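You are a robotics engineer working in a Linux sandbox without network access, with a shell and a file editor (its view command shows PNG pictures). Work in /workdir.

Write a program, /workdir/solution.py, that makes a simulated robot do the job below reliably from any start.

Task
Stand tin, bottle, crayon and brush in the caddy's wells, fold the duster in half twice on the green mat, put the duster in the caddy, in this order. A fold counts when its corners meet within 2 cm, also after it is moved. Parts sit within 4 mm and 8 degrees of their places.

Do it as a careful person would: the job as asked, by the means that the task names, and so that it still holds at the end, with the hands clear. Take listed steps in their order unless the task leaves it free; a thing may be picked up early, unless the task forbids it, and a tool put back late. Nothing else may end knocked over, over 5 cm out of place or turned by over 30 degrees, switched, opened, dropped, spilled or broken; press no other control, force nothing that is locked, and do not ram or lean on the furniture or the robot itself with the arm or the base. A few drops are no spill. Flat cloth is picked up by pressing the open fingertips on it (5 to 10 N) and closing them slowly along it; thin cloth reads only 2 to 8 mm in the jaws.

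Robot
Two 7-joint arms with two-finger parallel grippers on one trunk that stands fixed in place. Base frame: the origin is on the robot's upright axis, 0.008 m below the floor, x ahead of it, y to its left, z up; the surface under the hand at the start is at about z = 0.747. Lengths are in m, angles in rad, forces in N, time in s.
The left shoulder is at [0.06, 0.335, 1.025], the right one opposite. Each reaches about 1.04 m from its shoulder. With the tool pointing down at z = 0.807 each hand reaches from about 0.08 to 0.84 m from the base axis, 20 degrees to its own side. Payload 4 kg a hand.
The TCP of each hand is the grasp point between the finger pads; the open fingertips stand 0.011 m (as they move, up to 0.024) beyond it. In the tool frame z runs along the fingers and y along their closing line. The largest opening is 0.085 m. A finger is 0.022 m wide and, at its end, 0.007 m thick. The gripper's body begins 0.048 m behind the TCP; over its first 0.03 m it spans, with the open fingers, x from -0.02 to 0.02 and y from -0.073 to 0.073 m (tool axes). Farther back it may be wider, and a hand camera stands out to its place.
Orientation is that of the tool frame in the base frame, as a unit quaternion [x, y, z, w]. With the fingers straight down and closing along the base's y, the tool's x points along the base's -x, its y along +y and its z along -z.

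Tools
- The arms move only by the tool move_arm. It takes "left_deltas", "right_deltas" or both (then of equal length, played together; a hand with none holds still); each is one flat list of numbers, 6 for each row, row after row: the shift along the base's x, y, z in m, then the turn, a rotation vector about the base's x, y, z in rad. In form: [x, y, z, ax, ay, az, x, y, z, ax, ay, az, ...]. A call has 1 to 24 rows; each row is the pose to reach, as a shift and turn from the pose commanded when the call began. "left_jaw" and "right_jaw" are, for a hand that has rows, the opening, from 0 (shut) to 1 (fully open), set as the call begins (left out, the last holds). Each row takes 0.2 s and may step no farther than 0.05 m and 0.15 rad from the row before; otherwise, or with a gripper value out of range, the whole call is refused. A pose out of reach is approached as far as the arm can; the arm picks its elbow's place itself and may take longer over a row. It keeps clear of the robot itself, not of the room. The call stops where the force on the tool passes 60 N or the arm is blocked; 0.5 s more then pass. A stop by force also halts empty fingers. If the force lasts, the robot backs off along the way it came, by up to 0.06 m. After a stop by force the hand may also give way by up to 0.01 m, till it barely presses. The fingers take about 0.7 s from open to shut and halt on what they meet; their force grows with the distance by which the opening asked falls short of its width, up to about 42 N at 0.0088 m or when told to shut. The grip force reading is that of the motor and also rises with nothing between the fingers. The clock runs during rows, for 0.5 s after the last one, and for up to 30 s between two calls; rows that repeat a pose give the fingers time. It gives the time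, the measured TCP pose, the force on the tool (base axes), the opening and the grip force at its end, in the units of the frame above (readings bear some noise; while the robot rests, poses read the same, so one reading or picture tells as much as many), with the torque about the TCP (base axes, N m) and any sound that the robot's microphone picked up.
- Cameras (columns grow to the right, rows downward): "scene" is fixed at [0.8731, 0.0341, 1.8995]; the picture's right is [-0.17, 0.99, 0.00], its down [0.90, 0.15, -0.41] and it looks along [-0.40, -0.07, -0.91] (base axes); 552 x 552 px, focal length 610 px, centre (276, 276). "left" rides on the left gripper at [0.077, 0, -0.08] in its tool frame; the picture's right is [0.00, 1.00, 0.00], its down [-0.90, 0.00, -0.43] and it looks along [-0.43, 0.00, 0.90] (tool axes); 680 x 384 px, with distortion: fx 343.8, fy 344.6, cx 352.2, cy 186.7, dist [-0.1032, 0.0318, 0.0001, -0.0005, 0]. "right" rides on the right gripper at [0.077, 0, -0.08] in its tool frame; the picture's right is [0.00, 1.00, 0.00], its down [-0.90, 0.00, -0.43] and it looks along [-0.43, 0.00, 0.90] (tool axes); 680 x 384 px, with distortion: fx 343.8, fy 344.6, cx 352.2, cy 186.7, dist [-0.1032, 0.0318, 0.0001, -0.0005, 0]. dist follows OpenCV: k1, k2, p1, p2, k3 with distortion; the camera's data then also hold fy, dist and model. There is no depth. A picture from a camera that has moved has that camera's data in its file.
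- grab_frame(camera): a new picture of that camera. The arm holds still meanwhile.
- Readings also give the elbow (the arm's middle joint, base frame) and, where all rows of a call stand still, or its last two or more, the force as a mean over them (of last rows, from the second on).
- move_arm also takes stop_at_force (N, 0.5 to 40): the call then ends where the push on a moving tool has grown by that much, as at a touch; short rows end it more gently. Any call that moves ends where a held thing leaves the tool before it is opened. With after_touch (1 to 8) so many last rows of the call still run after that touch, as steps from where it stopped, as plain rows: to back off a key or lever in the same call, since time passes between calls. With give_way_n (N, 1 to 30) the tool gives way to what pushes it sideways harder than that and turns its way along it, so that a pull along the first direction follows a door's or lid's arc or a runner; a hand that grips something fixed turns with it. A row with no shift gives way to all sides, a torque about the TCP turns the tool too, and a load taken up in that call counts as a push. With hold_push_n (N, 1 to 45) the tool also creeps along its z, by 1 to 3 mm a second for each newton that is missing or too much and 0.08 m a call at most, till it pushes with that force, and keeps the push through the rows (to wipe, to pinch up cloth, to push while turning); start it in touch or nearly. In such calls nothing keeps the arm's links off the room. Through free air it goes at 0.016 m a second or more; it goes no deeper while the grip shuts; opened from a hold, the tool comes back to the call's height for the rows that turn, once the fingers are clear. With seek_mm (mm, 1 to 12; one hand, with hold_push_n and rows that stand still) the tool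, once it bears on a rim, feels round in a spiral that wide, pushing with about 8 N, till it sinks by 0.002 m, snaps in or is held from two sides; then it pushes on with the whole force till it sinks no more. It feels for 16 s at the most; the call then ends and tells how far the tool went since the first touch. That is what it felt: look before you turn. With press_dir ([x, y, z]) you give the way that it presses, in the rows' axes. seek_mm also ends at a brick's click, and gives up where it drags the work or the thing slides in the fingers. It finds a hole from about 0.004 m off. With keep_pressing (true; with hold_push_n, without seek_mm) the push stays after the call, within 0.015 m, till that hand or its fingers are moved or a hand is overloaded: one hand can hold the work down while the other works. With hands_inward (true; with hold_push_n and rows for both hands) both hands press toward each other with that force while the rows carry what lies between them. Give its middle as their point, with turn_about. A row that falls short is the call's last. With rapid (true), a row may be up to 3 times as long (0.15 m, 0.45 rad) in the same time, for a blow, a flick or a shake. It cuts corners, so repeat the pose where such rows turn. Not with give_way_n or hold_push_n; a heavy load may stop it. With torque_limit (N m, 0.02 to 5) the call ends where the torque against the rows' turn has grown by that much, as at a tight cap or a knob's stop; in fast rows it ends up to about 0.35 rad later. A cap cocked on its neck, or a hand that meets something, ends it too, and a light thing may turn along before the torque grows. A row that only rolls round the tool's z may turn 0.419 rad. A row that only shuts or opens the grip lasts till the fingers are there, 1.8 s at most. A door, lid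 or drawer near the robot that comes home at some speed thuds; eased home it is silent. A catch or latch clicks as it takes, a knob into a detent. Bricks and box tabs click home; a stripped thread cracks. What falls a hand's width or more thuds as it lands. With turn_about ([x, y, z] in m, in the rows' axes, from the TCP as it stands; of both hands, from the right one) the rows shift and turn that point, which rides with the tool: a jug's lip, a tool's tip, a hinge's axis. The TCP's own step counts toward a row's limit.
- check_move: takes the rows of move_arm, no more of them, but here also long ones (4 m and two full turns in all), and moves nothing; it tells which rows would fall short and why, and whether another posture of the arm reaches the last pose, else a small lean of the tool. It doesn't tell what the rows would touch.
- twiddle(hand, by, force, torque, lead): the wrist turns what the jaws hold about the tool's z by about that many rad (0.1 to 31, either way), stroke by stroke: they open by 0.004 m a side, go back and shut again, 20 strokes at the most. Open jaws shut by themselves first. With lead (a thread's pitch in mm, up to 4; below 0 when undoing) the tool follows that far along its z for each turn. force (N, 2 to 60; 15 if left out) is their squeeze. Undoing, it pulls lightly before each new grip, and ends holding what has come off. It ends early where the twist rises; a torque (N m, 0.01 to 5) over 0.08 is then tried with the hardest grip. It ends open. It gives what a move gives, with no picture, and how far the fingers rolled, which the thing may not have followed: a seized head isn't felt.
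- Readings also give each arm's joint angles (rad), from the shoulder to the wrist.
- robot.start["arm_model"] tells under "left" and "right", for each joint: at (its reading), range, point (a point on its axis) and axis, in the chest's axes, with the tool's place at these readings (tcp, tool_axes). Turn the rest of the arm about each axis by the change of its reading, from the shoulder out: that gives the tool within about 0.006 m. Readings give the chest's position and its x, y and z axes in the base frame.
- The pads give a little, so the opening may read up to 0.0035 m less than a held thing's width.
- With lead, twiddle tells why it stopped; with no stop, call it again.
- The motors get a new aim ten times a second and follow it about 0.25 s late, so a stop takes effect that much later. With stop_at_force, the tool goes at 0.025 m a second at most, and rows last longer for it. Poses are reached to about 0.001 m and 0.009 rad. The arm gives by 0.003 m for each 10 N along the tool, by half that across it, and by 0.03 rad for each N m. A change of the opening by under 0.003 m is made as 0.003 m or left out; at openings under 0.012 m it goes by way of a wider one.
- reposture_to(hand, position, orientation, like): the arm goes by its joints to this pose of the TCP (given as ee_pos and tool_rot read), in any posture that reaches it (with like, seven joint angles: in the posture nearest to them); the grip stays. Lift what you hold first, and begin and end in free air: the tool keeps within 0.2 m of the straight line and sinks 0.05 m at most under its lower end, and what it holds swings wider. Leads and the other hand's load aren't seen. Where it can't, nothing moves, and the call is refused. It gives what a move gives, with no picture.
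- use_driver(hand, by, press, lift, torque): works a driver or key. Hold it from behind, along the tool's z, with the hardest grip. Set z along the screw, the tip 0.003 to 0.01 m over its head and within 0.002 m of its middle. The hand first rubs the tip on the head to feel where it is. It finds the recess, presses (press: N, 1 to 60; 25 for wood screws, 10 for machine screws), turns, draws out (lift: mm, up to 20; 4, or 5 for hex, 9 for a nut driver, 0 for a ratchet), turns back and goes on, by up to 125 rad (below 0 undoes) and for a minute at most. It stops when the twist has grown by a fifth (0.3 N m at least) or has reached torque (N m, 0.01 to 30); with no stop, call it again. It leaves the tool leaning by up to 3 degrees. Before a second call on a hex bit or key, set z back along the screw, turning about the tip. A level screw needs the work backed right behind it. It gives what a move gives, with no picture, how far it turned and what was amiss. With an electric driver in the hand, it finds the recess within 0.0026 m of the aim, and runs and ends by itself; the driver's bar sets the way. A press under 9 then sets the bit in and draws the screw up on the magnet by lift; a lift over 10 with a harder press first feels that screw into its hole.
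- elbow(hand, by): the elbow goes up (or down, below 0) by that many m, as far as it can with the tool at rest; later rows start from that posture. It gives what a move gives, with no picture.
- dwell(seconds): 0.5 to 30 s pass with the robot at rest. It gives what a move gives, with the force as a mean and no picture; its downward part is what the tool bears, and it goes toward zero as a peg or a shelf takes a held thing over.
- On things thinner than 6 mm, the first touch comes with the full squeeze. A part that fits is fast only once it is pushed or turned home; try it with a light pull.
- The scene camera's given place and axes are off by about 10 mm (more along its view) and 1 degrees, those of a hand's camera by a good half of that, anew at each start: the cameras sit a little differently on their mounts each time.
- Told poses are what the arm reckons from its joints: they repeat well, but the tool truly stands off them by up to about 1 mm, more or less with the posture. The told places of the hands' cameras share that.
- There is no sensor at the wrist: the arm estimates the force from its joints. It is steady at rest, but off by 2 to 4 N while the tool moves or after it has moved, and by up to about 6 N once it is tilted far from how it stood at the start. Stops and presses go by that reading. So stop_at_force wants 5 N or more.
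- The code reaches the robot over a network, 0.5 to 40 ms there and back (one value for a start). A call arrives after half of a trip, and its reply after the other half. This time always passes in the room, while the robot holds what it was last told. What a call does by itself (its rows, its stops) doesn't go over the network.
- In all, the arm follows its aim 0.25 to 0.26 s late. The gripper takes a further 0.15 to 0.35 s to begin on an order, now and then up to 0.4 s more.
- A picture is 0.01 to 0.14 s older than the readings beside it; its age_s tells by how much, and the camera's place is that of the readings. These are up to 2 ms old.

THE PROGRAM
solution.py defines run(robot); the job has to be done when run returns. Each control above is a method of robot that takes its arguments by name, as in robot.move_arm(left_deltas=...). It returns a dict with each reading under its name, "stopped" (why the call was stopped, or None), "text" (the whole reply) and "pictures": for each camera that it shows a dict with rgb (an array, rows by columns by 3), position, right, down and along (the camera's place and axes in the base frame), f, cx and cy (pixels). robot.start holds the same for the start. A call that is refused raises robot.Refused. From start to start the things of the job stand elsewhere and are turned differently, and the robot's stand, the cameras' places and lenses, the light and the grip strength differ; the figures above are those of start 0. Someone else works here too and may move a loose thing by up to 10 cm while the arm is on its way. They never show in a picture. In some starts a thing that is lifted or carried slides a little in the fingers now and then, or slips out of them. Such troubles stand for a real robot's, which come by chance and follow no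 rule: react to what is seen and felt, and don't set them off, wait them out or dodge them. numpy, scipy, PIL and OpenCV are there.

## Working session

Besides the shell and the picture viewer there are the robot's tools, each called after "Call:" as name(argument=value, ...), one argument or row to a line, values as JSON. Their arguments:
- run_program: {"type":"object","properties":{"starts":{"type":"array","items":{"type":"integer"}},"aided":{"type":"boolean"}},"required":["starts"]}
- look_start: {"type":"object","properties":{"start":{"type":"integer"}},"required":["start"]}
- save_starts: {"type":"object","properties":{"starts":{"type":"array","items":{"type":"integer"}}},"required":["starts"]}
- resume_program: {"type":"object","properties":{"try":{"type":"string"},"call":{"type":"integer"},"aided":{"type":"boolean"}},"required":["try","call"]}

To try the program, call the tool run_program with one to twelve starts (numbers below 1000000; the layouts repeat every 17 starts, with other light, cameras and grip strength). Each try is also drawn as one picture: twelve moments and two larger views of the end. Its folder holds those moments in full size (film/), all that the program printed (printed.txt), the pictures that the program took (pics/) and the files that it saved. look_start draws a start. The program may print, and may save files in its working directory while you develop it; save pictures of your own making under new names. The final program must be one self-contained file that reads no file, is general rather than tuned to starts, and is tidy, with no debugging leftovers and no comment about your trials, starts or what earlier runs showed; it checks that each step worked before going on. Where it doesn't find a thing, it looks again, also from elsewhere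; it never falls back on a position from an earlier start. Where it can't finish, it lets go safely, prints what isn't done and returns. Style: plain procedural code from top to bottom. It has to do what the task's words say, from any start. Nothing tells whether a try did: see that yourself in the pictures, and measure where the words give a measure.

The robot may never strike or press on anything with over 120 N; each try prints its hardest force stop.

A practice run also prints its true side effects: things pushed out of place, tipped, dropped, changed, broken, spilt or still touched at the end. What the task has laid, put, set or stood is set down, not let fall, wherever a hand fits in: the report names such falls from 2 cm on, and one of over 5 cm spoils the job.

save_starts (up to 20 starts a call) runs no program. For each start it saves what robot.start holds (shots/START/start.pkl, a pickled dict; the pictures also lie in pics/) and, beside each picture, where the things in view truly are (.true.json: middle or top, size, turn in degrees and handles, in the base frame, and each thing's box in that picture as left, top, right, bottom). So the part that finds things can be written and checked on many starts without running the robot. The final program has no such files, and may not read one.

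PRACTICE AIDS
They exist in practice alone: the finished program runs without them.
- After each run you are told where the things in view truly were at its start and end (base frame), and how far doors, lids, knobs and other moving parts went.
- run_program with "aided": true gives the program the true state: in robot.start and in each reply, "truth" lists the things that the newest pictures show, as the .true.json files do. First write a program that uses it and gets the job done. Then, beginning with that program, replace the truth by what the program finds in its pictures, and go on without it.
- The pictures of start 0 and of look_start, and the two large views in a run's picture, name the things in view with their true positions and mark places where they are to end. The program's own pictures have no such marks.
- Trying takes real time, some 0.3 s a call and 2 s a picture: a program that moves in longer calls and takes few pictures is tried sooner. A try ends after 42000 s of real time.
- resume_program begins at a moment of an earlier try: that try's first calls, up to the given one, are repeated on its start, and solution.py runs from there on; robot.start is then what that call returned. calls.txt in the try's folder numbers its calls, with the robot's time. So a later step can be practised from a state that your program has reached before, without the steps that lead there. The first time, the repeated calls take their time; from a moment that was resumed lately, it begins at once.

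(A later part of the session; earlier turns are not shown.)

```bash
cd /workdir && cat dev/c_things.py dev/d_stand.py
```

```text
# ---------------------------------------------------------------- finding the four things

def facing(thing, eye, points):
    """Which of these points on the thing it doesn't itself hide from the eye (all in its own axes)."""
    heights, radii, _ = zip(*thing["profile"])
    path = points[:, None] + unit(eye - points)[:, None] * np.arange(0.0015, 0.06, 0.002)[:, None]
    out = np.linalg.norm(np.maximum(np.abs(path[..., :2]) - thing["core"], 0), axis=-1)
    inside = (out < np.interp(path[..., 2], heights, radii) - 0.0002) & (path[..., 2] > 0.0002) & (path[..., 2] < heights[-1] - 0.0002)
    return ~inside.any(1) & (points[:, 2] >= thing.get("sunk", 0.0))


def shape(thing):
    """The thing's rings, one for each profile row, and points spread over its coloured bands."""
    if "rings" not in thing:
        rows = thing["profile"]
        thing["rings"] = [outline(*thing["core"], radius, height, 0.003) for height, radius, _ in rows]
        thing["paint"] = {}
        for (z0, r0, colour), (z1, r1, _) in zip(rows, rows[1:]):
            for part in (0.3, 0.7):
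                band = outline(*thing["core"], r0 + part * (r1 - r0), z0 + part * (z1 - z0), 0.006)[0]
                thing["paint"].setdefault(colour, []).extend(band)
        for part in (0.35, 0.75):
            for end in (0, -1):
                thing["paint"].setdefault(rows[end][2], []).extend(thing["rings"][end][0][::2] * [part, part, 1])
        thing["paint"] = {colour: np.array(points) for colour, points in thing["paint"].items()}
    return thing["rings"], thing["paint"]


def body(thing, pose):
    """Points all over the thing in this pose (foot, axes)."""
    return pose[0] + np.vstack([ring[::3] for ring, _ in shape(thing)[0]]) @ pose[1].T


def middle_of(thing, pose):
    return pose[0] + pose[1][:, 2] * thing["profile"][-1][0] / 2


def thing_edges(thing, eye, up):
    """Points and tangents of the edges that show from the eye, all in the thing's own axes; low bare metal mirrors the mat."""
    rows, rings = thing["profile"], shape(thing)[0]
    points, tangents = [], []
    for i, (ring, along) in enumerate(rings):
        outside = np.cross(along, UP)
        sides = [-UP if j < 0 else UP if j == len(rows) - 1 else
                 outside * (rows[j + 1][0] - rows[j][0]) - UP * (rows[j + 1][1] - rows[j][1]) for j in (i - 1, i)]
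        below, above = [((eye - ring) * side).sum(1) > 0 for side in sides]
        shows = (below | above) if i in (0, len(rows) - 1) or rows[i][2] != rows[i - 1][2] else (below != above)
        points += list(ring[shows])
        tangents += list(along[shows])
    for (z0, r0, _), (z1, r1, _) in zip(rows, rows[1:]):
        cosine = (r0 + (r1 - r0) / (z1 - z0) * (eye[2] - z0)) / np.hypot(*eye[:2])
        if abs(cosine) < 0.9 and not any(thing["core"]):
            for angle in bearing(eye) + np.arccos(cosine) * np.array([-1, 1]):
                low, high = r0 * heading(angle) + z0 * UP, r1 * heading(angle) + z1 * UP
                for part in np.arange(0.0015, z1 - z0, 0.003) / (z1 - z0):
                    points.append(low + part * (high - low))
                    tangents.append(unit(high - low))
    points, tangents = np.array(points), np.array(tangents)
    keep = facing(thing, eye, points)
    if rows[-1][2] == "metal":
        keep &= (points[:, 2] >= rows[1][0]) & (points[:, 2] <= rows[2][0]) | (points @ up > up[2] * rows[-1][0] / 2 + 0.008)
    return points[keep], tangents[keep]


def contrast_image(view):
    if "lab" not in view:
        view["lab"] = cv2.cvtColor(view["rgb"].astype(np.float32) / 255, cv2.COLOR_RGB2Lab)
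    return view["lab"]


def likeness(view, thing, feet, axes):
    """How much the picture looks like the thing with its foot at each of these nearby places, and how much of it is in view."""
    middle = feet.mean(0)
    eye = (camera_pose(view)[0] - middle) @ axes
    centre = axes[:, 2] * thing["profile"][-1][0] / 2
    shifts = (project(view, feet + centre) - project(view, middle + centre))[:, None]
    points, tangents = thing_edges(thing, eye, axes[2])
    pixels, normals = picture_normals(view, middle + points[::2] @ axes.T, tangents[::2] @ axes.T)
    across = normals * max(2.0, 0.002 * view["f"] / np.linalg.norm(eye))
    seen = sample(unhidden(view), pixels + shifts)
    one_side, other_side = [sample(contrast_image(view), pixels + shifts + side * across) for side in (1, -1)]
    steps = np.linalg.norm(one_side - other_side, axis=-1)
    score = ((np.minimum(steps / 22, 1) * seen).sum(1) / np.maximum(seen.sum(1), 5)) ** 2
    rim = project(view, middle + points @ axes.T)
    for colour, points in shape(thing)[1].items():
        pixels = project(view, middle + points @ axes.T)
        mirrors_mat = (colour == "metal") & (points @ axes[2] < (points @ axes[2]).max() - 0.0015)
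        pixels = pixels[facing(thing, eye, points) & ~mirrors_mat & (np.linalg.norm(pixels[:, None] - rim, axis=-1).min(1) > 1.6)]
        if len(pixels) > 2:
            pixels = pixels + shifts
            hits = sample(colours(view)[colour] * unhidden(view), pixels).sum(1)
            score = score * (0.1 + 0.9 * (hits + 1) / (sample(unhidden(view), pixels).sum(1) + 2)) ** 0.6
    return score, seen.mean(1)


def fit_thing(view, thing, pose, loose, frame=np.eye(3), reaches=(7, 4, 2.5, 2.5)):
    """Fit a pose (foot, axes) to the thing's edges; `loose` is how far it may shift along and turn about the frame's axes.

    Gives the pose and the share of the edges in view that were found."""
    centre = middle_of(thing, pose)

    def moved(values):
        spin = turn(frame @ (values * loose)[3:])
        return centre + frame @ (values * loose)[:3] + spin @ (pose[0] - centre), spin @ pose[1]

    def misfit(values):
        foot, axes = moved(values)
        return np.r_[((project(view, foot + points[good] @ axes.T) - found[good]) * normals[good]).sum(1), np.tile(values, 4) * 0.3]

    values = np.zeros(6)
    for reach in reaches:
        foot, axes = moved(values)
        points, tangents = thing_edges(thing, (camera_pose(view)[0] - foot) @ axes, axes[2])
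        pixels, normals = picture_normals(view, foot + points @ axes.T, tangents @ axes.T)
        found, size = find_edges(contrast_image(view), pixels, normals, reach)
        seen = sample(unhidden(view), pixels) > 0.99
        good = seen & (size > 4)
        if good.sum() < 10:
            return pose, 0.0
        values = least_squares(misfit, values, loss="cauchy", f_scale=reach / 4, max_nfev=15).x
    return moved(values), (np.abs(misfit(values)[:good.sum()]) < 1.5).sum() / max(seen.sum(), len(points) / 3)


def attitudes(thing, fallen):
    """The ways in which the thing can stand, or else rest after a fall, with the height of its foot's middle."""
    upright = [turn([0, 0, yaw]) for yaw in (np.arange(10) * np.pi / 10 if any(thing["core"]) else [0])]
    lying = [turn([0, 0, yaw]) @ turn([np.pi / 2, 0, 0]) for yaw in np.arange(20) * np.pi / 10]
    choices = lying + [axes @ turn([np.pi, 0, 0]) for axes in upright if thing["profile"][-1][0] < 0.04] if fallen else upright
    return [(axes, -body(thing, (np.zeros(3), axes))[:, 2].min()) for axes in choices]


def ground(points):
    """The height over the mat of what a thing would rest on at these places."""
    inner = local(S["caddy"], points)
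    on_caddy = (np.abs(inner[..., :2]) < CADDY_HALF).all(-1)
    return np.where((np.abs((inner - TRAY)[..., :2]) < TRAY_HALF).all(-1), TRAY_FLOOR, on_caddy * CADDY_TOP)


def search_thing(views, thing, centres, fallen):
    """The likeliest poses of the thing within 4 cm of these places, best first, as (score, pose)."""
    found = []
    for centre in centres:
        showing = [view for view in views if sample(unhidden(view), project(view, level_grid(centre, 0.041, 0.04, 0.02))).max() > 0]
        for axes, height in attitudes(thing, fallen) if showing else []:
            middles = level_grid(centre, 0.041, 0.0035, height).reshape(-1, 3)
            feet = middles + ground(middles)[:, None] * UP - middle_of(thing, (0, axes)) * [1, 1, 0]
            scores, seen = np.array([likeness(view, thing, feet, axes) for view in showing]).transpose(1, 0, 2)
            score = (scores * seen ** 3).sum(0) / np.maximum((seen ** 3).sum(0), 0.7)
            score *= on_mat(feet, -0.005)
            found.append((score.max(), (feet[score.argmax()], axes)))
    return sorted(found, key=lambda each: -each[0])


def mat_places():
    """Places that cover the part of the mat which the arms reach."""
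    return placed(S["mat"], [[x, y, 0] for x in np.arange(-0.30, 0.2, 0.08) for y in np.arange(-0.4, 0.41, 0.08)])


def rate_thing(view, thing, pose):
    """The pose fitted where the thing rests, and how well it then agrees with the picture (0 to 1)."""
    fits = []
    for tilt, weight in ((0.0, 1.0), (0.04, 0.75)):
        fitted, share = fit_thing(view, thing, pose, np.array([0.01, 0.01, 0, tilt, tilt, 0.3]))
        fits.append((weight * share ** 3 * likeness(view, thing, fitted[0][None], fitted[1])[0][0] ** 0.5, fitted))
        if not 0.06 < fits[0][0] < 0.5:
            break
    return max(fits, key=lambda fit: fit[0] * (fit[1][1][:, 2] @ pose[1][:, 2] > np.cos(0.15)))


def propped(thing, pose, slope):
    """A lying pose with the thing's top raised by this angle, as where it rests on a rim, and its lower end on the ground."""
    middle, spin = middle_of(thing, pose), turn(slope * np.cross(pose[1][:, 2], UP))
    foot, axes = middle + spin @ (pose[0] - middle), spin @ pose[1]
    lowest = min(body(thing, (foot, axes)), key=lambda point: point[2])
    return foot + at_height(lowest, min(ground(lowest), ground(middle))) - lowest, axes


def spot_thing(view, thing, near):
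    """The pose of the thing where it stands, lies or leans near this place in a close picture, or None."""
    fits = [(0.2, None)]
    for fallen in (False, True):
        if max(fit[0] for fit in fits) < 0.6:
            poses = [pose for _, pose in search_thing([view], thing, [near], fallen)[:4]]
            fits += [rate_thing(view, thing, pose) for pose in poses]
    best, found = max(fits, key=lambda fit: fit[0])
    if found is None or best < 0.45 and abs(found[1][2, 2]) < 0.5:
        fits += [rate_thing(view, thing, propped(thing, pose, slope))
                 for pose in poses[:2] for slope in (-0.38, -0.25, -0.13, 0.13, 0.25, 0.38)]
    print('   spot', np.round([f[0] for f in fits[1:]], 2), (max(fits, key=lambda fit: fit[0])[1] or [np.zeros(1)])[0].round(3))  # DBG
    return max(fits, key=lambda fit: fit[0])[1]


def likely_places(views, thing, fallen):
    """Where on the mat the thing seems to be in these pictures, likeliest first."""
    rated = [max((rate_thing(view, thing, pose) for view in views), key=lambda fit: fit[0]) + (score,)
             for score, pose in search_thing(views, thing, mat_places(), fallen)[:10] if score > 0.05]
    poses = []
    for _, pose, _ in sorted(rated, key=lambda each: -each[0] * each[2] ** 0.5):
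        if all(np.linalg.norm(middle_of(thing, pose) - middle_of(thing, other)) > 0.03 for other in poses):
            poses.append(pose)
    return poses[:3]


# ---------------------------------------------------------------- getting to know the bench

def look_from(hand, target, distance, aside=0.0, lean=0.0):
    """A picture of the target, with the camera turned `aside` from the arm's own direction."""
    travel(hand, *viewpoint(hand, target, distance, bearing(target - SHOULDER[hand]) + aside, lean), JAW)
    return look(hand)


def survey(hand, round_=0):
    """Pictures from high up that together show the mat; each round looks from other places."""
    park(other_hand(hand))
    places = placed(S["mat"], [[-0.14 + 0.07 * (round_ % 2), y, 0] for y in (0.15, -0.12)])
    return [look_from(hand, place, 0.46, S["mat"][2] - bearing(place - SHOULDER[hand]) + 0.4 * round_, 0.3) for place in places]


def locate_caddy(views):
    """Find the caddy in these pictures or in new ones, and then in one from right above it."""
    for round_ in range(3):
        rough = rough_caddy(views)
        for _ in range(2):
            if rough is not None:
                view = look_from("right", at_height(rough, CADDY_TOP), 0.38, 0.5 * round_, 0.3)
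                frame = find_caddy(view)
                if frame is not None:
                    S["caddy"] = frame
                    return view
                rough = rough_caddy([view])
        views = survey("right", round_)
    raise RuntimeError("the caddy was not found")


def feel_table():
    """The mat's height from a light touch on the tray's floor, or None."""
    park("left")
    spot = placed(S["caddy"], TRAY + (TRAY_FLOOR + tip_reach(0) + 0.012) * UP)
    spot -= 0.05 * heading(bearing(spot - SHOULDER["right"]))
    travel("right", spot, reaching("right", spot + 0.1 * UP, tool_axes(0.0)), 0.0)
    touched = not shift("right", -0.024 * UP, speed=0.012, stop_at_force=6)
    height = tool_pose("right")[0][2] - tip_reach(0) + 0.0005 - TRAY_FLOOR
    return height if touched and abs(height - S["table"]) < 0.008 else None


def learn_bench():
    """Find mat, caddy and things, and work out how the cameras sit on the hands."""
    move(jaws={hand: JAW for hand in HANDS}, wait=2,
         **{hand: [(np.array([0.56, -0.23 * SENSE[hand], 1.16]), tool_axes(0, 0.45))] for hand in HANDS})
    overview = [look(hand) for hand in HANDS]
    wider = [look("scene")] if find_mat(overview) is None else []
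    S["mat"] = find_mat(overview + wider)
    if S["mat"] is None:
        raise RuntimeError("the green mat was not found")
    for round_ in range(3):
        park("left")
        views = [locate_caddy(overview)]
        views += [look_from("right", placed(S["caddy"], [0, y, CADDY_TOP]), 0.25, aside + 0.2 * round_)
                  for y, aside in ((0.09, -1.6), (-0.03, -0.2), (0.09, 1.1), (0.05, 2.3))]
        park("right")
        views += [look_from("left", at_height(S["caddy"], CADDY_TOP), 0.33, aside + 0.2 * round_) for aside in (1.3, 0, -1.6)]
        frame = calibrate(views, S["caddy"])
        if frame is not None:
            break
        S["mount"] = {camera: np.zeros(6) for camera in S["mount"]}
        S["table"] = TABLE_GUESS
    else:
        raise RuntimeError("the cameras could not be checked against the caddy")
    S["caddy"] = frame
    print('cal0', S["caddy"].round(4), round(S["table"], 4))  # DBG
    frame = calibrate(views, frame, feel_table())
    S["caddy"] = S["caddy"] if frame is None else frame
    near_edge = look_from("right", placed(S["mat"], [-MAT_HALF[0], 0, 0]), 0.42)
    S["mat"] = find_mat(overview + wider + [near_edge])
    print('cal', S["caddy"].round(4), round(S["table"], 4), S["mat"].round(3), find_mat(overview).round(3), tr('caddy'))  # DBG
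    views = overview + survey("right")
    for name, thing in THINGS.items():
        S["poses"][name] = next(iter(likely_places(views[1:], thing, False)), None)
    note_duster(views)


def note_duster(views):
    """Remember where the duster lies, so that the fingers keep off it."""
< truncated lines 286-368 >
... > 0 and (best is None or taking + leaving > best[0]):
                    best = (taking + leaving, (place, axes), width, (end, spin @ axes))
    return best


def free_places(name, near):
    """Places on the mat in both hands' reach with room round them, the nearest first."""
    places = level_grid([0.48, 0.0], 0.2, 0.04, 0).reshape(-1, 3)
    places = places[on_mat(places, 0.06) & (ground(places) == 0)]
    room = np.linalg.norm((places[:, None] - obstacles(name))[..., :2], axis=-1).min(1)
    return places[np.argsort(0.1 * np.linalg.norm(places - near, axis=1) - np.minimum(room, 0.10))]


def plan_step(name, pose):
    """The next carry that brings the thing nearer to standing in its well, as (hand, plan, whether it ends in the well); or None."""
    all_round = np.arange(24) * np.pi / 12
    top_inward = [yaw for yaw in np.arange(-2, 3) * 0.25 - np.pi / 2 if abs(yaw - bearing(pose[1][:, 0])) > 0.4]
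    if pose[1][2, 2] > 0.7:
        yaws = S["caddy"][2] + np.pi / 2 + (np.array([0, np.pi]) if any(THINGS[name]["core"]) else all_round)
        for hand in HANDS[::-1]:
            plan = plan_carry(hand, name, pose, well_place(name, WELL_FLOOR), 0.0, yaws)
            if plan:
                return hand, plan, True
    places = free_places(name, pose[0])
    for tip, yaws in ((np.pi / 2, all_round), (0.0, top_inward), (0.0, all_round)):
        for goals in (places[:2], places[2:12]):
            plans = [(hand, plan_carry(hand, name, pose, goal, tip, yaws), False) for hand in HANDS for goal in goals]
            if any(each[1] for each in plans):
                return max((each for each in plans if each[1]), key=lambda each: each[1][0])
    return None


def look_at_thing(name, near, aside=-1.1):
    """A close picture of this place; the tin is seen more from the side, as its two ends look alike."""
    hand = "right" if np.linalg.norm((near - SHOULDER["right"])[:2]) < 0.85 else "left"
    park(other_hand(hand))
    past = 0.06 * (name == "tin") * heading(bearing(near - SHOULDER[hand]) + aside)
    return look_from(hand, at_height(near + past, 0.03), 0.22, aside)


def locate_thing(name):
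    """The thing's pose from a close look; where it is not as last seen, search the whole mat for it."""
    thing, last = THINGS[name], S["poses"][name]
    if last is not None:
        view = look_at_thing(name, middle_of(thing, last))
        pose = spot_thing(view, thing, middle_of(thing, last))
        if pose:
            return pose
    for round_ in range(3):
        views = survey(HANDS[round_ != 1], round_)
        note_duster(views)
        for fallen in (False, True):
            for guess in likely_places(views, thing, fallen):
                near = middle_of(thing, guess)
                view = look_at_thing(name, near, (-1.1, 1.1, 0.0)[round_])
                pose = spot_thing(view, thing, near)
                if pose:
                    return pose
    raise RuntimeError(f"the {name} was not found")


def take_thing(hand, name, grip, width, sure):
    """Close the fingers on the thing; unless its place is `sure`, only if it still shows there from close by."""
    thing, (place, axes) = THINGS[name], grip
    clear = body(thing, S["poses"][name])[:, 2].max() + 0.04 - place[2]
    if not travel(hand, place - clear / -axes[2, 2] * axes[:, 2], axes, width + 0.02):
        return False
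    for final in (False, True):
        rating, pose = rate_thing(look(hand), thing, S["poses"][name])
        off = pose[0] - S["poses"][name][0]
        print('   take', round(rating, 2), (off * 1000).round(1), (1000 * (middle_of(thing, pose) - tr(name, 'centre'))).round(1))  # DBG
        if rating > 0.15 and np.linalg.norm(off) < 0.005:
            S["poses"][name], place = pose, place + off
        elif not sure:
            return False
        if not final and not go(hand, place, axes, speed=0.025, stop_at_force=10, wait=1):
            return False
    set_jaw(hand, width - 0.007)
    return abs(opening(hand) - width) < 0.004


def nudge_thing(name):
    """Press the shut fingertips on a low thing that can't be gripped where it lies, and draw it a little toward free room."""
    points = body(THINGS[name], S["poses"][name])
    top = np.r_[middle_of(THINGS[name], S["poses"][name])[:2], points[:, 2].max()]
    hand = min(HANDS, key=lambda each: np.linalg.norm(top - SHOULDER[each]))
    gaps, out = (top - obstacles(name)) * [1, 1, 0], bearing(top - SHOULDER[hand])
    away = unit(np.exp(-np.linalg.norm(gaps, axis=1) / 0.015) @ unit(gaps) - 0.5 * heading(out))
    axes = reaching(hand, top + 0.06 * UP, tool_axes(out + wrap(bearing(away) - out, np.pi)))
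    park(other_hand(hand))
    if np.ptp(points[:, 2]) < 0.055 and travel(hand, *holding_at(top + 0.04 * UP, axes), 0.0):
        for start in (top, top + 0.011 * away):
            go(hand, *holding_at(start + 0.012 * UP, axes), speed=0.05, wait=1)
            if not shift(hand, -0.02 * UP, speed=0.012, stop_at_force=6):
                shift(hand, 0.017 * away, speed=0.015, wait=2, **dict(PRESS, hold_push_n=5))
            say('   nudged %s' % away.round(2), hand)  # DBG
            shift(hand, 0.012 * UP, speed=0.03)


def in_hand(hand, held):
    """The pose of a thing that lies at `held` in the tool's frame."""
    place, axes = tool_pose(hand)
    return place + axes @ held[0], axes @ held[1]


def in_tool(hand, pose):
    place, axes = tool_pose(hand)
    return (pose[0] - place) @ axes, axes.T @ pose[1]


def seen_in_hand(view, hand, thing, held):
    """Where the thing shows in the fingers, which let it slide down and turn a little between them; None if it doesn't."""
    (foot, axes), across = in_hand(hand, held), tool_pose(hand)[1][:, 1]
    level = unit(np.cross(UP, across))
    frame = np.column_stack([level, across, np.cross(level, across)])
    pivot, fits = tool_pose(hand)[0], []
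    for swing in (0.0, -0.15, 0.15, -0.3, 0.3, -0.45, 0.45, -0.6, 0.6):
        for slide in (0.0, -0.004, 0.004, 0.008, 0.012, 0.016, 0.02, 0.024):
            guess = pivot + turn(swing * across) @ (foot + slide * frame[:, 2] - pivot), turn(swing * across) @ axes
            loose = np.array([0.0005 + abs(swing) / 200, 0.0003, 0.002, 0.004, 0.02 + abs(swing) / 10, 0.015])
            pose, share = fit_thing(view, thing, guess, loose, frame, (6, 3, 2.5))
            fits.append((share - 2 * abs(slide) - 0.2 * abs(swing) - 0.5 * np.linalg.norm(pose[1][:, 2] - guess[1][:, 2]), pose))
            if share > 0.92:
                break
        if not swing and max(fit[0] for fit in fits) > 0.7:
            break
    share, pose = max(fits, key=lambda fit: fit[0])
    print('   in hand', round(share, 2), len(fits), (1000 * (in_tool(hand, pose)[0] - held[0])).round(1), np.degrees(Rotation.from_matrix(in_tool(hand, pose)[1] @ held[1].T).as_rotvec()).round(1))  # DBG
    return in_tool(hand, pose) if share > 0.5 else None


def lower_thing(hand, held, height):
    """Lower the held thing till it bears, and give the height of its foot then."""
    shift(hand, (S["table"] + height - 0.004 - in_hand(hand, held)[0][2]) * UP, speed=0.012, stop_at_force=6)
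    return in_hand(hand, held)[0][2] - S["table"]


def insert_thing(hand, name, held, width, first_sight):
    """Line the held thing up with its well and lower it in. Tells whether it went down to the well's floor."""
    thing = THINGS[name]
    for attempt in range(4):
        view = look(hand)
        frame, share = fit_caddy(view, S["caddy"], 8)
        print('   caddy', round(share, 2), (1000 * (frame - S["caddy"])).round(1))  # DBG
        sight = seen_in_hand(view, hand, thing, held)
        if share < 0.4 or abs(opening(hand) - width) > 0.004:
            return False
        S["caddy"] = frame
        if sight and (first_sight is None or np.linalg.norm(body(thing, sight) - body(thing, first_sight), axis=1).max() > 0.0012):
            held = first_sight = sight
        foot, axes = in_hand(hand, held)
        print('   held err', (1000 * (middle_of(thing, (foot, axes)) - tr(name, 'centre'))).round(1), 'tilt', np.degrees(np.arccos(min(1, axes[2, 2]))).round(1), tr(name, 'tilt'))  # DBG
        spin = turn(np.cross(axes[:, 2], UP))
        if any(thing["core"]):
            spin = turn([0, 0, wrap(frame[2] + np.pi / 2 - bearing((spin @ axes)[:, 0]), np.pi)]) @ spin
        axes = spin @ tool_pose(hand)[1]
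        settle(hand, well_place(name, CADDY_TOP + 0.003) - axes @ held[0], axes)
        height = lower_thing(hand, held, WELL_FLOOR)
        print('   lowered', round(height, 4))  # DBG
        if height > CADDY_TOP + 0.002:
            foot, axes = in_hand(hand, held)
            held, height = in_tool(hand, (at_height(foot, CADDY_TOP), axes)), CADDY_TOP
        elif height > WELL_FLOOR + 0.005 and attempt > 0:
            shift(hand, 0.0, wait=5, hold_push_n=6, seek_mm=3 + attempt, press_dir=[0, 0, -1])
            height = in_hand(hand, held)[0][2] - S["table"]
            say('   seek %.4f' % height, hand)  # DBG
        if height < WELL_FLOOR + 0.005:
            return True
        shift(hand, (CADDY_TOP + 0.006 - height) * UP, speed=0.05, wait=1)
    return False


def passing_height(thing, held, width, mark, points):
    """The least height of the TCP at which the hand and the held thing pass over these points at a waymark."""
    place, axes = pose_at(mark)
    camera = [[0.11, y, -0.068] for y in (-0.04, 0.04)]
    hull = np.vstack([body(thing, held), camera] + finger_parts(width)) @ axes.T
    gaps = np.linalg.norm((points - place)[:, :2], axis=1)[:, None] - np.linalg.norm(hull[:, :2], axis=1)
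    return 0.021 + (points[:, 2:] - hull[:, 2])[gaps < 0.018].max(initial=S["table"] - hull[:, 2].min())


def carry_thing(hand, name, held, end, above):
    """Carry the held thing to `above` over the tool pose `end`, by a low way that bends round what is tall."""
    points = obstacles(name)
    first, last = waymarks(hand, [end])
    parts = np.linspace(0, 1, 3 + int(max(np.linalg.norm((last - first)[:3]) / 0.016, np.linalg.norm((last - first)[3:]) / 0.1)))
    side = np.r_[heading(bearing(last - first) + np.pi / 2), np.zeros(4)]
    ways = [first + np.outer(parts, last - first) + np.outer(np.sin(np.pi * parts), bow * side) for bow in (0, -0.05, 0.05, -0.1, 0.1)]
    costs = []
    for way in ways:
        needed = np.array([passing_height(THINGS[name], held, opening(hand), mark, points) for mark in way])
        needed[[0, -1]] = np.maximum(needed[[0, -1]], [first[2] + 0.01, last[2] + above])
        way[:, 2] = (needed - 0.6 * np.linalg.norm(way[:, None, :2] - way[:, :2], axis=-1)).max(1)
        length = np.linalg.norm(np.diff(way[:, :3], axis=0), axis=1).sum()
        usable = on_mat(way[:, :3], 0.04).all() and all(in_reach(hand, *pose_at(mark)) for mark in way)
        costs.append(length * (way[:, 2].mean() - min(first[2], last[2])) + (not usable) * (1 + (way is not ways[0])))
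    way = ways[np.argmin(costs)]
    return move(speed=0.12, wait=1, **{hand: [pose_at(mark) for mark in way]})


def let_go(hand, width):
    """Open the fingers a little and draw them back."""
    set_jaw(hand, width + 0.012, wait=3)
    shift(hand, -0.055 * tool_pose(hand)[1][:, 2] + 0.01 * UP, speed=0.1)


def check_caddy(target, aside=-0.6):
    """A close picture of this place on the caddy (in its own frame), which is looked for anew if it has moved."""
    park("left")
    for _ in range(3):
        view = look_from("right", placed(S["caddy"], target), 0.26, aside)
        frame, share = fit_caddy(view, S["caddy"], 14)
        if share > 0.55:
            S["caddy"] = frame
            return view
        locate_caddy([view])
    raise RuntimeError("the caddy was lost from sight")


def is_seated(view, name):
    """Whether the picture shows the thing standing on the floor of its well."""
    thing = dict(THINGS[name], sunk=CADDY_TOP - WELL_FLOOR)
    home = (well_place(name, WELL_FLOOR), turn([0, 0, S["caddy"][2] + np.pi / 2]))
    pose, share = fit_thing(view, thing, home, np.array([0.001, 0.001, 0.0003, 0.01, 0.01, 0.02]), reaches=(4, 2.5, 2.5))
    score = likeness(view, thing, pose[0][None], pose[1])[0][0]
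    top = pose[0] + (shape(thing)[0][-1][0] * [0.6, 0.6, 1]) @ pose[1].T
    coloured = sample(colours(view)[thing["profile"][-1][2]], project(view, top)).mean()
    print('   seated?', name, round(share, 2), round(score, 2), round(coloured, 2), (1000 * (pose[0] - home[0])).round(1), tr(name))  # DBG
    seated = share > 0.6 and score > 0.07 and coloured > 0.4 and np.linalg.norm(pose[0] - home[0]) < 0.0045 and pose[1][2, 2] > np.cos(0.14)
    if seated:
        S["poses"][name] = pose
    return seated


def stands_in_well(name):
    return any(is_seated(check_caddy([THINGS[name]["well"] / 2, WELL_ROW - 0.02, CADDY_TOP], aside), name) for aside in (-0.6, 0.8))


def stand_thing(name):
    """Stand one thing in its well; one that has fallen is first stood up on the mat."""
    thing, missed_at = THINGS[name], []
    for _ in range(20):
        pose = S["poses"][name] = locate_thing(name)
        step = plan_step(name, pose)
        if step is None:
            nudge_thing(name)
            continue
        hand, (_, grip, width, end), to_well = step
        print(name, S["now"]["time"], hand, to_well, 'merit', round(_, 2), 'lean', np.linalg.norm(split_turn(grip[1])[1]).round(2), 'yaws', round(split_turn(grip[1])[0], 2), round(split_turn(end[1])[0], 2))  # DBG
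        park(other_hand(hand))
        sure = any(np.linalg.norm(middle_of(thing, pose) - place) < 0.006 for place in missed_at)
        if not take_thing(hand, name, grip, width, sure):
            missed_at.append(middle_of(thing, pose))
            let_go(hand, width + 0.008)
            if clearance(*grip, width + 0.02, obstacles(name)) < 0.006:
                nudge_thing(name)
            continue
        grip, held = tool_pose(hand), in_tool(hand, S["poses"][name])
        squared = turn(np.cross(held[1][:, 2], unit(held[1][:, 2] * [1, 0, 1]))) @ held[1]
        held = (middle_of(thing, held) * [1, 0, 1] - middle_of(thing, (0, squared)), squared)
        sight = seen_in_hand(look(hand), hand, thing, held)
        arrived = carry_thing(hand, name, held, end, CADDY_TOP - WELL_FLOOR + 0.021)
        done = arrived and to_well and insert_thing(hand, name, held, width, sight)
        if not done and opening(hand) > width - 0.005:
            if to_well or not arrived:
                spare = free_places(name, grip[0])[0] - np.r_[middle_of(thing, pose)[:2], body(thing, pose)[:, 2].min()]
                end = (grip[0] + spare, grip[1])
                carry_thing(hand, name, held, end, 0.015)
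            go(hand, end[0] + 0.02 * UP, end[1], speed=0.08)
            shift(hand, -0.026 * UP, speed=0.012, stop_at_force=6)
        S["poses"][name] = in_hand(hand, held)
        let_go(hand, width)
        if to_well and stands_in_well(name):
            return
    raise RuntimeError(f"the {name} would not go into its well")
```

```bash
cd /workdir && cat dev/g_air.py; ls runs | tail -5; cat runs/139*/log.txt | cut -c1-220 | head -50; cut -c1-130 runs/139*/moves.txt | head -50
```

```text
# ---------------------------------------------------------------- shaking the duster out

def hem_ridges(sight):
    """Places just inside the outline, each with the bearing of a ridge across it.

    Those come first that are likeliest to be on a bare hem, a little way from a corner."""
    line, choices = sight["line"], []
    shades = [cv2.GaussianBlur(contrast_image(view), (0, 0), 1.0) for view in sight["views"]]
    for i in range(0, len(line), 4):
        middle, along, stray = fit_line(np.take(line, i + np.arange(-13, 14), axis=0, mode="wrap"))
        inward = np.cross(UP, along)
        patch = middle + np.array([a * along + b * inward for a in np.arange(-0.026, 0.027, 0.003) for b in np.arange(0.006, 0.03, 0.003)])
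        uneven = np.mean([np.linalg.norm(sample(shade, project(view, patch)).std(0)) for view, shade in zip(sight["views"], shades)])
        ends = [corner for corner in sight["corners"] if max(unit(middle - corner["tip"]) @ side for side in corner["sides"]) > 0.97]
        nearness = max((np.sqrt(end["rating"]) * np.interp(np.linalg.norm(middle - end["tip"]), [0.04, 0.07, 0.11, 0.14], [0, 1, 1, 0])
                        for end in ends), default=0.0)
        liking = (0.1 + nearness) / np.sqrt(1 + (stray / 0.001) ** 2 + (uneven / 4) ** 2)
        choices.append((liking, middle + 0.017 * inward, bearing(-inward)))
    return [choice[1:] for choice in sorted(choices, key=lambda choice: -choice[0])]


def side_pose(point, around, distance, dip=0.0):
    """The pose from which the right hand's camera, beneath the hand, looks across at the point from this far and this far around."""
    axes = tool_axes(0.3 * around - np.pi / 2, dip - LEVEL)
    return point - distance * heading(np.pi / 2 + around) + (0.2 * dip - 0.06) * UP - axes @ [0.077, 0, -0.08], axes


def hanging_cloth(view):
    """1 where the duster shows in a picture taken across the room, whose grey walls give the white balance."""
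    if "hanging" not in view:
        rgb = cv2.GaussianBlur(view["rgb"].astype(np.float32) / 255, (0, 0), 0.7)
        _, sat, value = cv2.split(cv2.cvtColor(rgb, cv2.COLOR_RGB2HSV))
        grey = np.median(np.vstack([rgb[(sat < 0.3) & (value > 0.2) & (value < 0.9)], np.ones((1, 3), np.float32)]), 0)
        hue, sat, _ = cv2.split(cv2.cvtColor(rgb / grey, cv2.COLOR_RGB2HSV))
        view["hanging"] = (hue + 8 * sat > 43.5) & (hue < 70) & (sat > 0.2)
    return view["hanging"]


def lowest_point(views, centre, half, step):
    """The lowest point of the hanging duster within this box, as all these pictures agree on it; or None."""
    grid = centre + np.stack(np.meshgrid(*[np.arange(-each, each + step / 2, step) for each in half], indexing="ij"), -1)
    solid = np.all([sample(hanging_cloth(view), project(view, grid)) > 0.1 for view in views], 0)
    points = grid[solid & largest_patch(ndimage.binary_dilation(solid))]
    if len(points) < 50 or points[:, 2].min() < grid[..., 2].min() + step:
        return None
    return points[points[:, 2] < points[:, 2].min() + 0.003].mean(0)


def corner_width(view, middle):
    """How broad the lowest corner of the duster that hangs about this point looks from the side."""
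    tip = lowest_point([view], middle, (0.15, 0, 0.16), 0.003)
    show('scan', tip)  # DBG
    if tip is None:
        return np.inf
    return 0.001 * sample(hanging_cloth(view), project(view, tip + 0.025 * UP + np.outer(np.arange(-0.05, 0.05, 0.001), [1, 0, 0]))).sum()


def take_lowest_corner(place):
    """Turn the duster that hangs from the left hand over this place till its lowest corner is edge on, and close the right hand on that.

    Tells whether it holds it."""
    def turn_to(yaw, wait):
        return carry_cloth(["left"], [(place, HANG, yaw - wrist_yaw("left"), 0.0)], wait=wait)

    middle, axes, widths = at_height(place, 0.32), tool_axes(-np.pi / 2, -LEVEL), {}
    reposture("right", *side_pose(middle, 0.0, 0.34), like=[0.0, 0.6, 0.0, 1.7, -1.4, 1.5, -0.6])
    for yaw in HANGING_YAWS:
        if not turn_to(yaw, 2):
            return False
        widths[yaw] = corner_width(look("right"), middle)
    print('   widths', np.round(list(widths.values()), 3))  # DBG
    for yaw in sorted(widths, key=widths.get)[:3]:
        if not (go("right", *side_pose(middle, 0.0, 0.34), JAW) and turn_to(yaw, 6)):
            return False
        views = [look("right")]
        tip = lowest_point(views, middle, (0.15, 0, 0.16), 0.003)
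        show('far', tip)  # DBG
        if tip is None:
            return False
        for around, dip in ((0.55, 0.25), (0.0, 0.6), (-0.55, 0.25)):
            go("right", *side_pose(tip, around, 0.25, dip), wait=2)
            views.append(look("right"))
        for short in (0.07, 0.0):
            tip = lowest_point(views + ([] if short else [look("right")]), tip, (0.09, 0.11, 0.07), 0.002)
            offset = (0.015 - short / 3) * UP + (0.035 - short) * axes[:, 2]
            if tip is None or not go("right", *holding_at(tip + offset, axes), speed=0.12, wait=2):
                return False
        look("right"); show('in jaws', tip)  # DBG
        set_jaw("right", 0.03, wait=3)
        look("right"); show('half', tip)  # DBG
        set_jaw("right", 0.0)
        print('ACT', 'c' if holds_cloth("right") else 'o', opening("right"))  # DBG
        if holds_cloth("right"):
            return True
    return False


def hand_over(top):
    """Raise the right hand's corner to this point, the duster's other end coming down, and let that go.

    The right hand ends pointing so far down that one hem hangs straight from its fingertips. Tells whether it held."""
    upper, lower = fingertips("left"), fingertips("right")
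    scale = min(np.linalg.norm(upper - lower) / 0.285, 1.0)
    aside, bow = top + scale * np.array([-0.05, 0.2, -0.16]), scale * np.array([-0.06, 0.08, 0])
    if not move(speed=0.16, wait=1,
                left=[holding_at((upper + aside) / 2 + bow, tool_axes(-0.5, 0.7)), holding_at(aside, tool_axes(-1.0, 0.7))],
                right=[holding_at((lower + top) / 2, turn([LEVEL, 0, 0]) @ tool_axes(0.0)), holding_at(top, tool_axes(np.pi / 2, STOOP))]):
        return False
    set_jaw("left", JAW)
    shift("left", [0.02, 0.05, 0.06])
    return holds_cloth("right")


def run_down_hem():
    """Put the left hand's fingers loosely round the hem under the right hand's corner, slide them down to the next corner and close them.

    Tells whether both hands hold."""
    def oc(tag):  # DBG
        look("left"); show(tag, None); c = tr('duster', 'own_corners'); p, a = tool_pose("left")  # DBG
        if np.ndim(c): print('      C', mm((c[np.argmax(c[:, 2])] - fingertips("right")) @ tool_pose("right")[1]), 'BD', mm((c[np.argsort(c[:, 2])[1:3]] - fingertips("left")) @ a).tolist())  # DBG
    corner, hem = fingertips("right") + np.array([[0.015, 0, -0.033], [-0.011, 0, -0.005]]) @ tool_pose("right")[1].T
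    entry, axes = hem + [0, -0.019, -0.018], tool_axes(-np.pi / 2, LEVEL)
    if not go("left", *holding_at(entry + [0, 0.11, 0], axes), 0.04, wait=3):
        return False
    if not go("left", *holding_at(entry, axes), speed=0.08, wait=1):
        return False
    oc('round')  # DBG
    set_jaw("left", 0.007)
    for point in (entry - 0.05 * UP, corner + [0, 0.045, 0.035 - SIDE]):
        if not any(go("left", *holding_at(point, axes), 0.007, speed=0.07) for _ in range(3)):
            return False
    set_jaw("left", 0.0)
    oc('shut')  # DBG
    return all(map(holds_cloth, HANDS))


def lay_by_hem():
    """Swing the hem that the hands hold from upright to level, lay the duster out away from the robot, and let go.

    The left hand holds some way inside the hem, so it keeps lower in the air and farther back on the mat."""
    work, ahead = S["work"], heading(S["work"][2])
    chord, start = fingertips("left") - fingertips("right"), (fingertips("left") + fingertips("right")) / 2
    steps = [(start + part * (placed(work, [-0.12, 0, 0.42]) - start), part, UP) for part in np.linspace(0, 1, 7)[1:]]
    drops = [(placed(work, [0.135 - back, 0, height]), 1.0, outside) for back, height, outside in (
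        (0.35, 0.33, UP), (0.33, 0.29, UP), (0.24, 0.22, UP), (0.02, 0.03, ahead), (0.0, 0.012, ahead))]
    for marks in (steps, drops):
        paths = {hand: [] for hand in HANDS}
        for middle, part, outside in marks:
            level = np.cross(UP, ahead) - 0.17 * outside
            half = np.linalg.norm(chord) / 2 * unit(np.sin(part * np.pi / 2) * level + np.cos(part * np.pi / 2) * unit(chord))
            lean = STOOP * np.cross(heading(np.pi / 2 - part * np.pi / 4), UP)
            for hand, axes in (("left", tool_axes(part * work[2] - np.pi / 2, LEVEL * (1 - part))),
                               ("right", turn(lean) @ tool_axes(np.pi / 2 + part * (work[2] - 0.75 * np.pi)))):
                point = middle - SENSE[hand] * half
                height = point[2] - S["table"] - 0.006
                paths[hand].append(reaching_pose(hand, point, height, axes) if part > 0.6 else holding_at(point, axes))
        if not (move(speed=0.1, wait=2, **paths) and all(map(holds_cloth, HANDS))):
            return
    release(["left"], 0.05 * ahead)


def shake_out(spot, ridge):
    """Hang the duster from this place, take its lowest corner and the next one, and lay it out by the hem between them."""
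    place = at_height([0.56, max(S["work"][1] - 0.05, 0.1)], 0)
    park("right")
    if (take_cloth({"left": (spot, ridge)}, 0.0, either_way=False) and hang_up(["left"], HANGING_YAWS[0] - wrist_yaw("left"), place, HANG)
            and take_lowest_corner(place) and hand_over(place + [-0.08, 0, 0.51]) and run_down_hem()):
        print('ACT h')  # DBG
        lay_by_hem()
137_start255
137_start256
137_start257
138_start248
139_start252
  1    spot [0.18 0.04 0.02 0.03 0.47 0.12 0.05 0.18] [0.599 0.045 0.778]
  1 brush 190.2 left False merit 7.27 lean 0.4 yaws 2.91 1.05
  2    take 0.31 [ 1.8  0.8 -0. ] [ 1.8 -0.3 -0.6]
  3    take 0.15 [ 1.5 -0.5  0. ] [ 3.3 -0.8 -0.6]
  4    in hand 0.81 8 [ 2.5  0.1 -2.4] [-2.4 -0.6 -5.8]
  5    spot [0.03 0.03 0.02 0.04 0.26 0.02 0.18 0.01 0.02 0.04 0.22 0.17 0.18 0.08 0.01 0.01 0.03 0.01 0.01 0.  ] [0.595 0.029 0.758]
  5 brush 235.6 left False merit 7.41 lean 0.4 yaws 1.04 1.05
  6    take 0.5 [-1.7  0.   0.6] [-0.7 -0.7  0.4]
  7    take 0.21 [-0.2 -1.3  0.6] [-1.1 -1.9  0.4]
  8    in hand 0.86 66 [ 0.8 -0.1  1. ] [ 0.   4.1 -0.5]
  8   !short [0.592 0.027 0.808] 254.7 left [0.6039, 0.0478, 0.7998] F [0.2, 0.7, 1.2] w 0.0499 gf 34.6 q [3.1, -1.4, 1.6, 1.2, 1.3, 1.5, -2.1] ['left hand out of reach, approached as far as the arm can: row 6 (row 6: jo
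  9    spot [0.1  0.1  0.01 0.02 0.23 0.24 0.02 0.01 0.01 0.02 0.21 0.2  0.23 0.06 0.02 0.04 0.2  0.16 0.21 0.07] [0.592 0.026 0.758]
  9 brush 271.7 left False merit 7.4 lean 0.4 yaws 1.06 1.05
 10    take 0.56 [-1.   0.3  0.5] [-0.1 -0.2  0.4]
 11    take 0.21 [-1.4 -0.9  0.6] [-1.3 -1.3  0.4]
 12    in hand 0.79 72 [13.  -0.3 -0.1] [ 0.1 28.1  1.3]
 12   !short [0.592 0.027 0.808] 289.2 left [0.6021, 0.0457, 0.8011] F [0.1, 1.8, 0.7] w 0.0499 gf 34.1 q [3.1, -1.4, 1.6, 1.2, 1.3, 1.5, -2.1] ['left hand out of reach, approached as far as the arm can: row 5 (row 5: jo
 13    spot [0.1  0.1  0.01 0.03 0.24 0.18 0.03 0.01 0.02 0.04 0.23 0.18 0.17 0.07 0.02 0.04 0.24 0.15 0.13 0.07] [0.59  0.026 0.76 ]
 13 brush 306.1 left False merit 7.4 lean 0.4 yaws 1.06 1.05
 14    take 0.54 [-0.7 -0.5 -0.5] [-1.2 -1.   0.4]
 15    take 0.19 [-0.8 -1.   0.6] [-1.9 -2.1  0.4]
 16    in hand 0.79 72 [ 1.  -0.3  1. ] [0.3 4.4 1.4]
 16   !short [0.593 0.027 0.809] 324.1 left [0.6005, 0.0446, 0.8] F [1.0, 0.1, -0.4] w 0.0499 gf 34.7 q [3.1, -1.4, 1.6, 1.2, 1.3, 1.5, -2.2] ['left hand out of reach, approached as far as the arm can: row 6 (row 6: join
 17    spot [0.12 0.12 0.01 0.01 0.27 0.3  0.02 0.01 0.01 0.02 0.23 0.21 0.14 0.07 0.02 0.04 0.23 0.06 0.14 0.08] [0.592 0.026 0.758]
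 17 brush 341.1 left False merit 7.4 lean 0.4 yaws 1.06 1.05
 18    take 0.0 [0. 0. 0.] [-68.1  12.9   0.4]
 18   !reposture 365.0 left [0.3001, 0.5606, 1.1066] F [0.3, 1.3, 2.0] w 0.0705 gf 0.1 q [-0.9, 0.0, -0.1, 1.6, 0.0, 1.5, 0.8] 
 19    spot [0.   0.   0.   0.   0.01 0.   0.   0.   0.   0.   0.   0.   0.01 0.   0.   0.   0.   0.   0.   0.  ] [0.]
 22    spot [0.12 0.02 0.02 0.04 0.23 0.02 0.21 0.01 0.01 0.02 0.23 0.03 0.25 0.05 0.   0.01 0.01 0.03 0.01 0.  ] [0.662 0.013 0.756]
 22 brush 383.3 left False merit 7.92 lean 0.0 yaws -2.13 -0.5
Traceback (most recent call last):
  File "solution.py", line 2219, in run
    stand_thing('brush')
    ~~~~~~~~~~~^^^^^^^^^
  File "solution.py", line 1222, in stand_thing
    if not take_thing(hand, name, grip, width, sure):
           ~~~~~~~~~~^^^^^^^^^^^^^^^^^^^^^^^^^^^^^^^
  File "solution.py", line 1036, in take_thing
    if not travel(hand, place - clear / -axes[2, 2] * axes[:, 2], axes, width + 0.02):
           ~~~~~~^^^^^^^^^^^^^^^^^^^^^^^^^^^^^^^^^^^^^^^^^^^^^^^^^^^^^^^^^^^^^^^^^^^^
  File "solution.py", line 254, in travel
    if is_cramped(hand) or not go(hand, over, axes, width, speed=0.24, wait=1) and not S["now"]["stopped"]:
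                               ~~^^^^^^^^^^^^^^^^^^^^^^^^^^^^^^^^^^^^^^^^^^^^^
  File "solution.py", line 176, in go
    return move(jaws=None if width is None else {hand: width}, **{hand: [(place, axes)]}, **options)
  File "solution.py", line 166, in move
    S["now"] = S["robot"].move_arm(**call)
               ~~~~~~~~~~~~~~~~~~~^^^^^^^^
  File "solution.py", line 2212, in move_arm
    if S['now']['time'] > t + 200: raise RuntimeError('limit')
0 190.2 right [0.5968, 0.0463, 0.904] [0.4, 1.0, -0.5, 0.8, 0.4, 1.4, -1.3] [0.3, -0.7, -1.2] 0.0853
1 194.8 right [0.2997, -0.5604, 1.0665] [-1.2, 0.1, -0.4, 1.7, 0.0, 1.4, 0.7] [-0.8, 1.2, -0.9] 0.0853
1 200.1 left [0.5437, 0.1076, 0.9017] [0.1, 0.5, -0.5, 1.8, 0.6, 0.6, 2.0] [-0.8, 1.8, 0.8] 0.0705
1 201.4 left [0.5732, 0.0505, 0.8808] [0.2, 0.6, -0.5, 1.7, 0.8, 0.6, 2.2] [0.7, 1.3, 1.2] 0.0705
1 202.5 left [0.5724, 0.0513, 0.8191] [0.3, 0.7, -0.4, 1.8, 0.9, 0.5, 2.0] [-1.2, 1.0, 0.1] 0.0705
2 205.6 left [0.5948, 0.047, 0.7718] [0.4, 0.8, -0.3, 1.7, 1.0, 0.4, 2.0] [0.6, 0.8, 1.1] 0.0705
3 207.8 left [0.5948, 0.047, 0.7721] [0.4, 0.8, -0.3, 1.7, 1.0, 0.4, 2.0] [0.6, 0.9, 1.3] 0.0499
4 213.4 left [0.5954, 0.0397, 0.8105] [1.0, 1.0, 0.3, 1.4, 0.5, 0.9, 0.2] [0.0, 2.3, -0.2] 0.0499
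4 218.7 left [0.5947, 0.032, 0.8067] [1.3, 1.5, 1.0, 0.9, 0.1, 1.4, -1.8] [1.2, 0.2, -0.9] 0.0499
4 219.7 left [0.5954, 0.032, 0.8067] [1.2, 1.5, 1.0, 0.8, 0.1, 1.4, -1.9] [0.7, 3.5, -1.0] 0.0499
4 220.6 left [0.5959, 0.0316, 0.7839] [1.2, 1.6, 1.0, 0.8, 0.1, 1.4, -1.9] [0.3, 2.0, -0.5] 0.0499
4 223.4 left [0.5956, 0.0317, 0.7647] [1.2, 1.6, 1.0, 0.8, 0.1, 1.4, -2.0] [-0.2, 1.6, 0.2] 0.0499
4 225.1 left [0.5956, 0.0317, 0.7647] [1.2, 1.6, 1.0, 0.8, 0.1, 1.4, -2.0] [-0.4, 1.1, -0.4] 0.0619
4 226.3 left [0.5697, -0.0122, 0.7955] [1.2, 1.6, 1.0, 0.6, 0.1, 1.6, -1.9] [0.0, 2.6, -0.3] 0.0619
4 227.5 left [0.5705, -0.012, 0.8819] [1.3, 1.4, 1.0, 0.8, 0.1, 1.6, -1.9] [0.9, 1.7, -1.0] 0.0619
4 231.8 left [0.2995, 0.5594, 1.0658] [1.2, -0.7, 1.3, 1.8, 0.6, 1.6, -0.0] [0.4, 1.4, -1.7] 0.0848
4 235.6 right [0.5957, 0.0422, 0.9033] [0.5, 1.0, -0.5, 0.8, 0.4, 1.4, -1.3] [-2.2, -0.7, 0.3] 0.0853
5 240.7 right [0.2998, -0.5602, 1.0678] [-1.1, 0.1, -0.4, 1.7, 0.0, 1.4, 0.7] [-1.6, 0.9, 0.1] 0.0853
5 244.7 left [0.6159, 0.0659, 0.8814] [3.0, -1.1, 2.3, 1.0, 0.4, 1.3, -1.6] [0.0, 0.3, 0.4] 0.0699
5 246.6 left [0.6172, 0.0651, 0.811] [3.0, -1.2, 2.3, 1.1, 0.4, 1.2, -1.6] [0.0, 1.3, 0.2] 0.0699
6 249.2 left [0.6062, 0.0515, 0.774] [3.0, -1.2, 2.3, 1.1, 0.4, 1.1, -1.6] [-0.1, 1.4, 3.3] 0.0699
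7 251.5 left [0.6063, 0.0516, 0.7743] [3.0, -1.2, 2.3, 1.1, 0.4, 1.1, -1.6] [-0.2, 1.3, 3.2] 0.0499
8 254.7 left [0.6039, 0.0478, 0.7998] [3.1, -1.4, 1.6, 1.2, 1.3, 1.5, -2.1] [0.2, 0.7, 1.2] 0.0499
8 256.7 left [0.6029, 0.0493, 0.8088] [2.9, -1.5, 1.5, 1.1, 1.2, 1.5, -2.0] [2.0, 0.4, 1.7] 0.0499
8 257.4 left [0.6044, 0.0494, 0.7946] [2.9, -1.5, 1.5, 1.1, 1.2, 1.5, -2.0] [0.9, 0.6, 0.7] 0.0499
8 260.2 left [0.6036, 0.0483, 0.7743] [2.9, -1.6, 1.5, 1.1, 1.2, 1.5, -2.0] [0.4, 2.8, 0.6] 0.0499
8 262.0 left [0.6036, 0.0484, 0.7743] [2.9, -1.6, 1.5, 1.1, 1.2, 1.5, -2.0] [0.7, 2.8, 0.1] 0.0619
8 263.3 left [0.6141, 0.0676, 0.8345] [2.9, -1.5, 1.5, 1.1, 1.2, 1.6, -1.9] [0.3, 1.7, -0.9] 0.0619
8 264.3 left [0.6142, 0.0676, 0.8825] [2.9, -1.4, 1.5, 1.0, 1.1, 1.6, -1.9] [0.7, 1.0, -0.4] 0.0619
8 267.8 left [0.2996, 0.5597, 1.0658] [1.6, -1.1, 0.9, 1.8, 0.9, 2.1, -0.5] [1.4, 0.4, -2.2] 0.0848
8 271.7 right [0.5937, 0.0402, 0.9038] [0.5, 1.0, -0.4, 0.8, 0.4, 1.4, -1.3] [-1.8, 0.1, 0.0] 0.0853
9 277.0 right [0.3002, -0.5604, 1.0662] [-1.1, 0.1, -0.3, 1.7, 0.0, 1.4, 0.7] [-1.2, -1.4, -0.4] 0.0853
9 280.5 left [0.6127, 0.0624, 0.881] [3.0, -1.2, 2.0, 1.0, 0.6, 1.4, -1.7] [0.7, 0.4, -1.0] 0.0699
9 281.6 left [0.6129, 0.063, 0.8105] [3.0, -1.3, 2.0, 1.1, 0.7, 1.3, -1.7] [1.6, 1.2, 2.1] 0.0699
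10 284.0 left [0.6038, 0.0494, 0.7742] [3.0, -1.3, 2.0, 1.1, 0.7, 1.2, -1.8] [0.7, 1.7, 2.0] 0.0699
11 286.2 left [0.6039, 0.0494, 0.7746] [3.0, -1.3, 2.0, 1.1, 0.7, 1.2, -1.8] [0.9, 1.5, 2.3] 0.0499
12 289.2 left [0.6021, 0.0457, 0.8011] [3.1, -1.4, 1.6, 1.2, 1.3, 1.5, -2.1] [0.1, 1.8, 0.7] 0.0499
12 291.2 left [0.6042, 0.0499, 0.808] [2.9, -1.5, 1.5, 1.1, 1.2, 1.5, -2.0] [3.1, 0.9, 0.7] 0.0499
12 291.9 left [0.604, 0.0492, 0.7945] [2.9, -1.5, 1.5, 1.1, 1.2, 1.5, -2.0] [0.1, 2.0, 0.1] 0.0499
12 294.6 left [0.6036, 0.049, 0.7747] [2.9, -1.6, 1.5, 1.1, 1.2, 1.5, -2.0] [1.4, 2.7, 2.1] 0.0499
12 296.4 left [0.6036, 0.049, 0.7747] [2.9, -1.6, 1.5, 1.1, 1.2, 1.5, -2.0] [1.7, 2.7, 1.6] 0.0619
12 297.7 left [0.6139, 0.0686, 0.8355] [2.9, -1.5, 1.5, 1.1, 1.2, 1.6, -1.9] [2.0, 0.9, -0.2] 0.0619
12 298.6 left [0.6138, 0.068, 0.8821] [2.9, -1.4, 1.5, 1.0, 1.1, 1.6, -1.9] [0.9, 3.1, -1.7] 0.0619
12 302.2 left [0.2999, 0.5603, 1.0651] [1.6, -1.1, 0.9, 1.8, 0.9, 2.0, -0.5] [1.9, -0.7, -1.4] 0.0848
12 306.1 right [0.5935, 0.04, 0.904] [0.5, 1.0, -0.4, 0.8, 0.4, 1.4, -1.3] [-1.7, 0.0, 0.6] 0.0853
13 311.4 right [0.2992, -0.5599, 1.066] [-1.0, 0.1, -0.3, 1.7, 0.0, 1.3, 0.7] [-2.2, 0.5, -2.0] 0.0853
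13 314.8 left [0.6113, 0.0635, 0.8812] [3.0, -1.2, 2.0, 1.0, 0.6, 1.4, -1.7] [2.2, 0.5, -1.5] 0.0707
13 315.9 left [0.611, 0.0631, 0.8105] [3.0, -1.3, 2.0, 1.1, 0.7, 1.3, -1.7] [0.8, 1.4, 0.9] 0.0707
14 318.6 left [0.6026, 0.0476, 0.7729] [3.0, -1.3, 2.0, 1.1, 0.7, 1.2, -1.8] [3.2, 1.9, 1.8] 0.0707
15 320.8 left [0.6026, 0.0478, 0.7731] [3.0, -1.3, 2.0, 1.1, 0.7, 1.2, -1.8] [3.2, 1.9, 1.8] 0.0499
```

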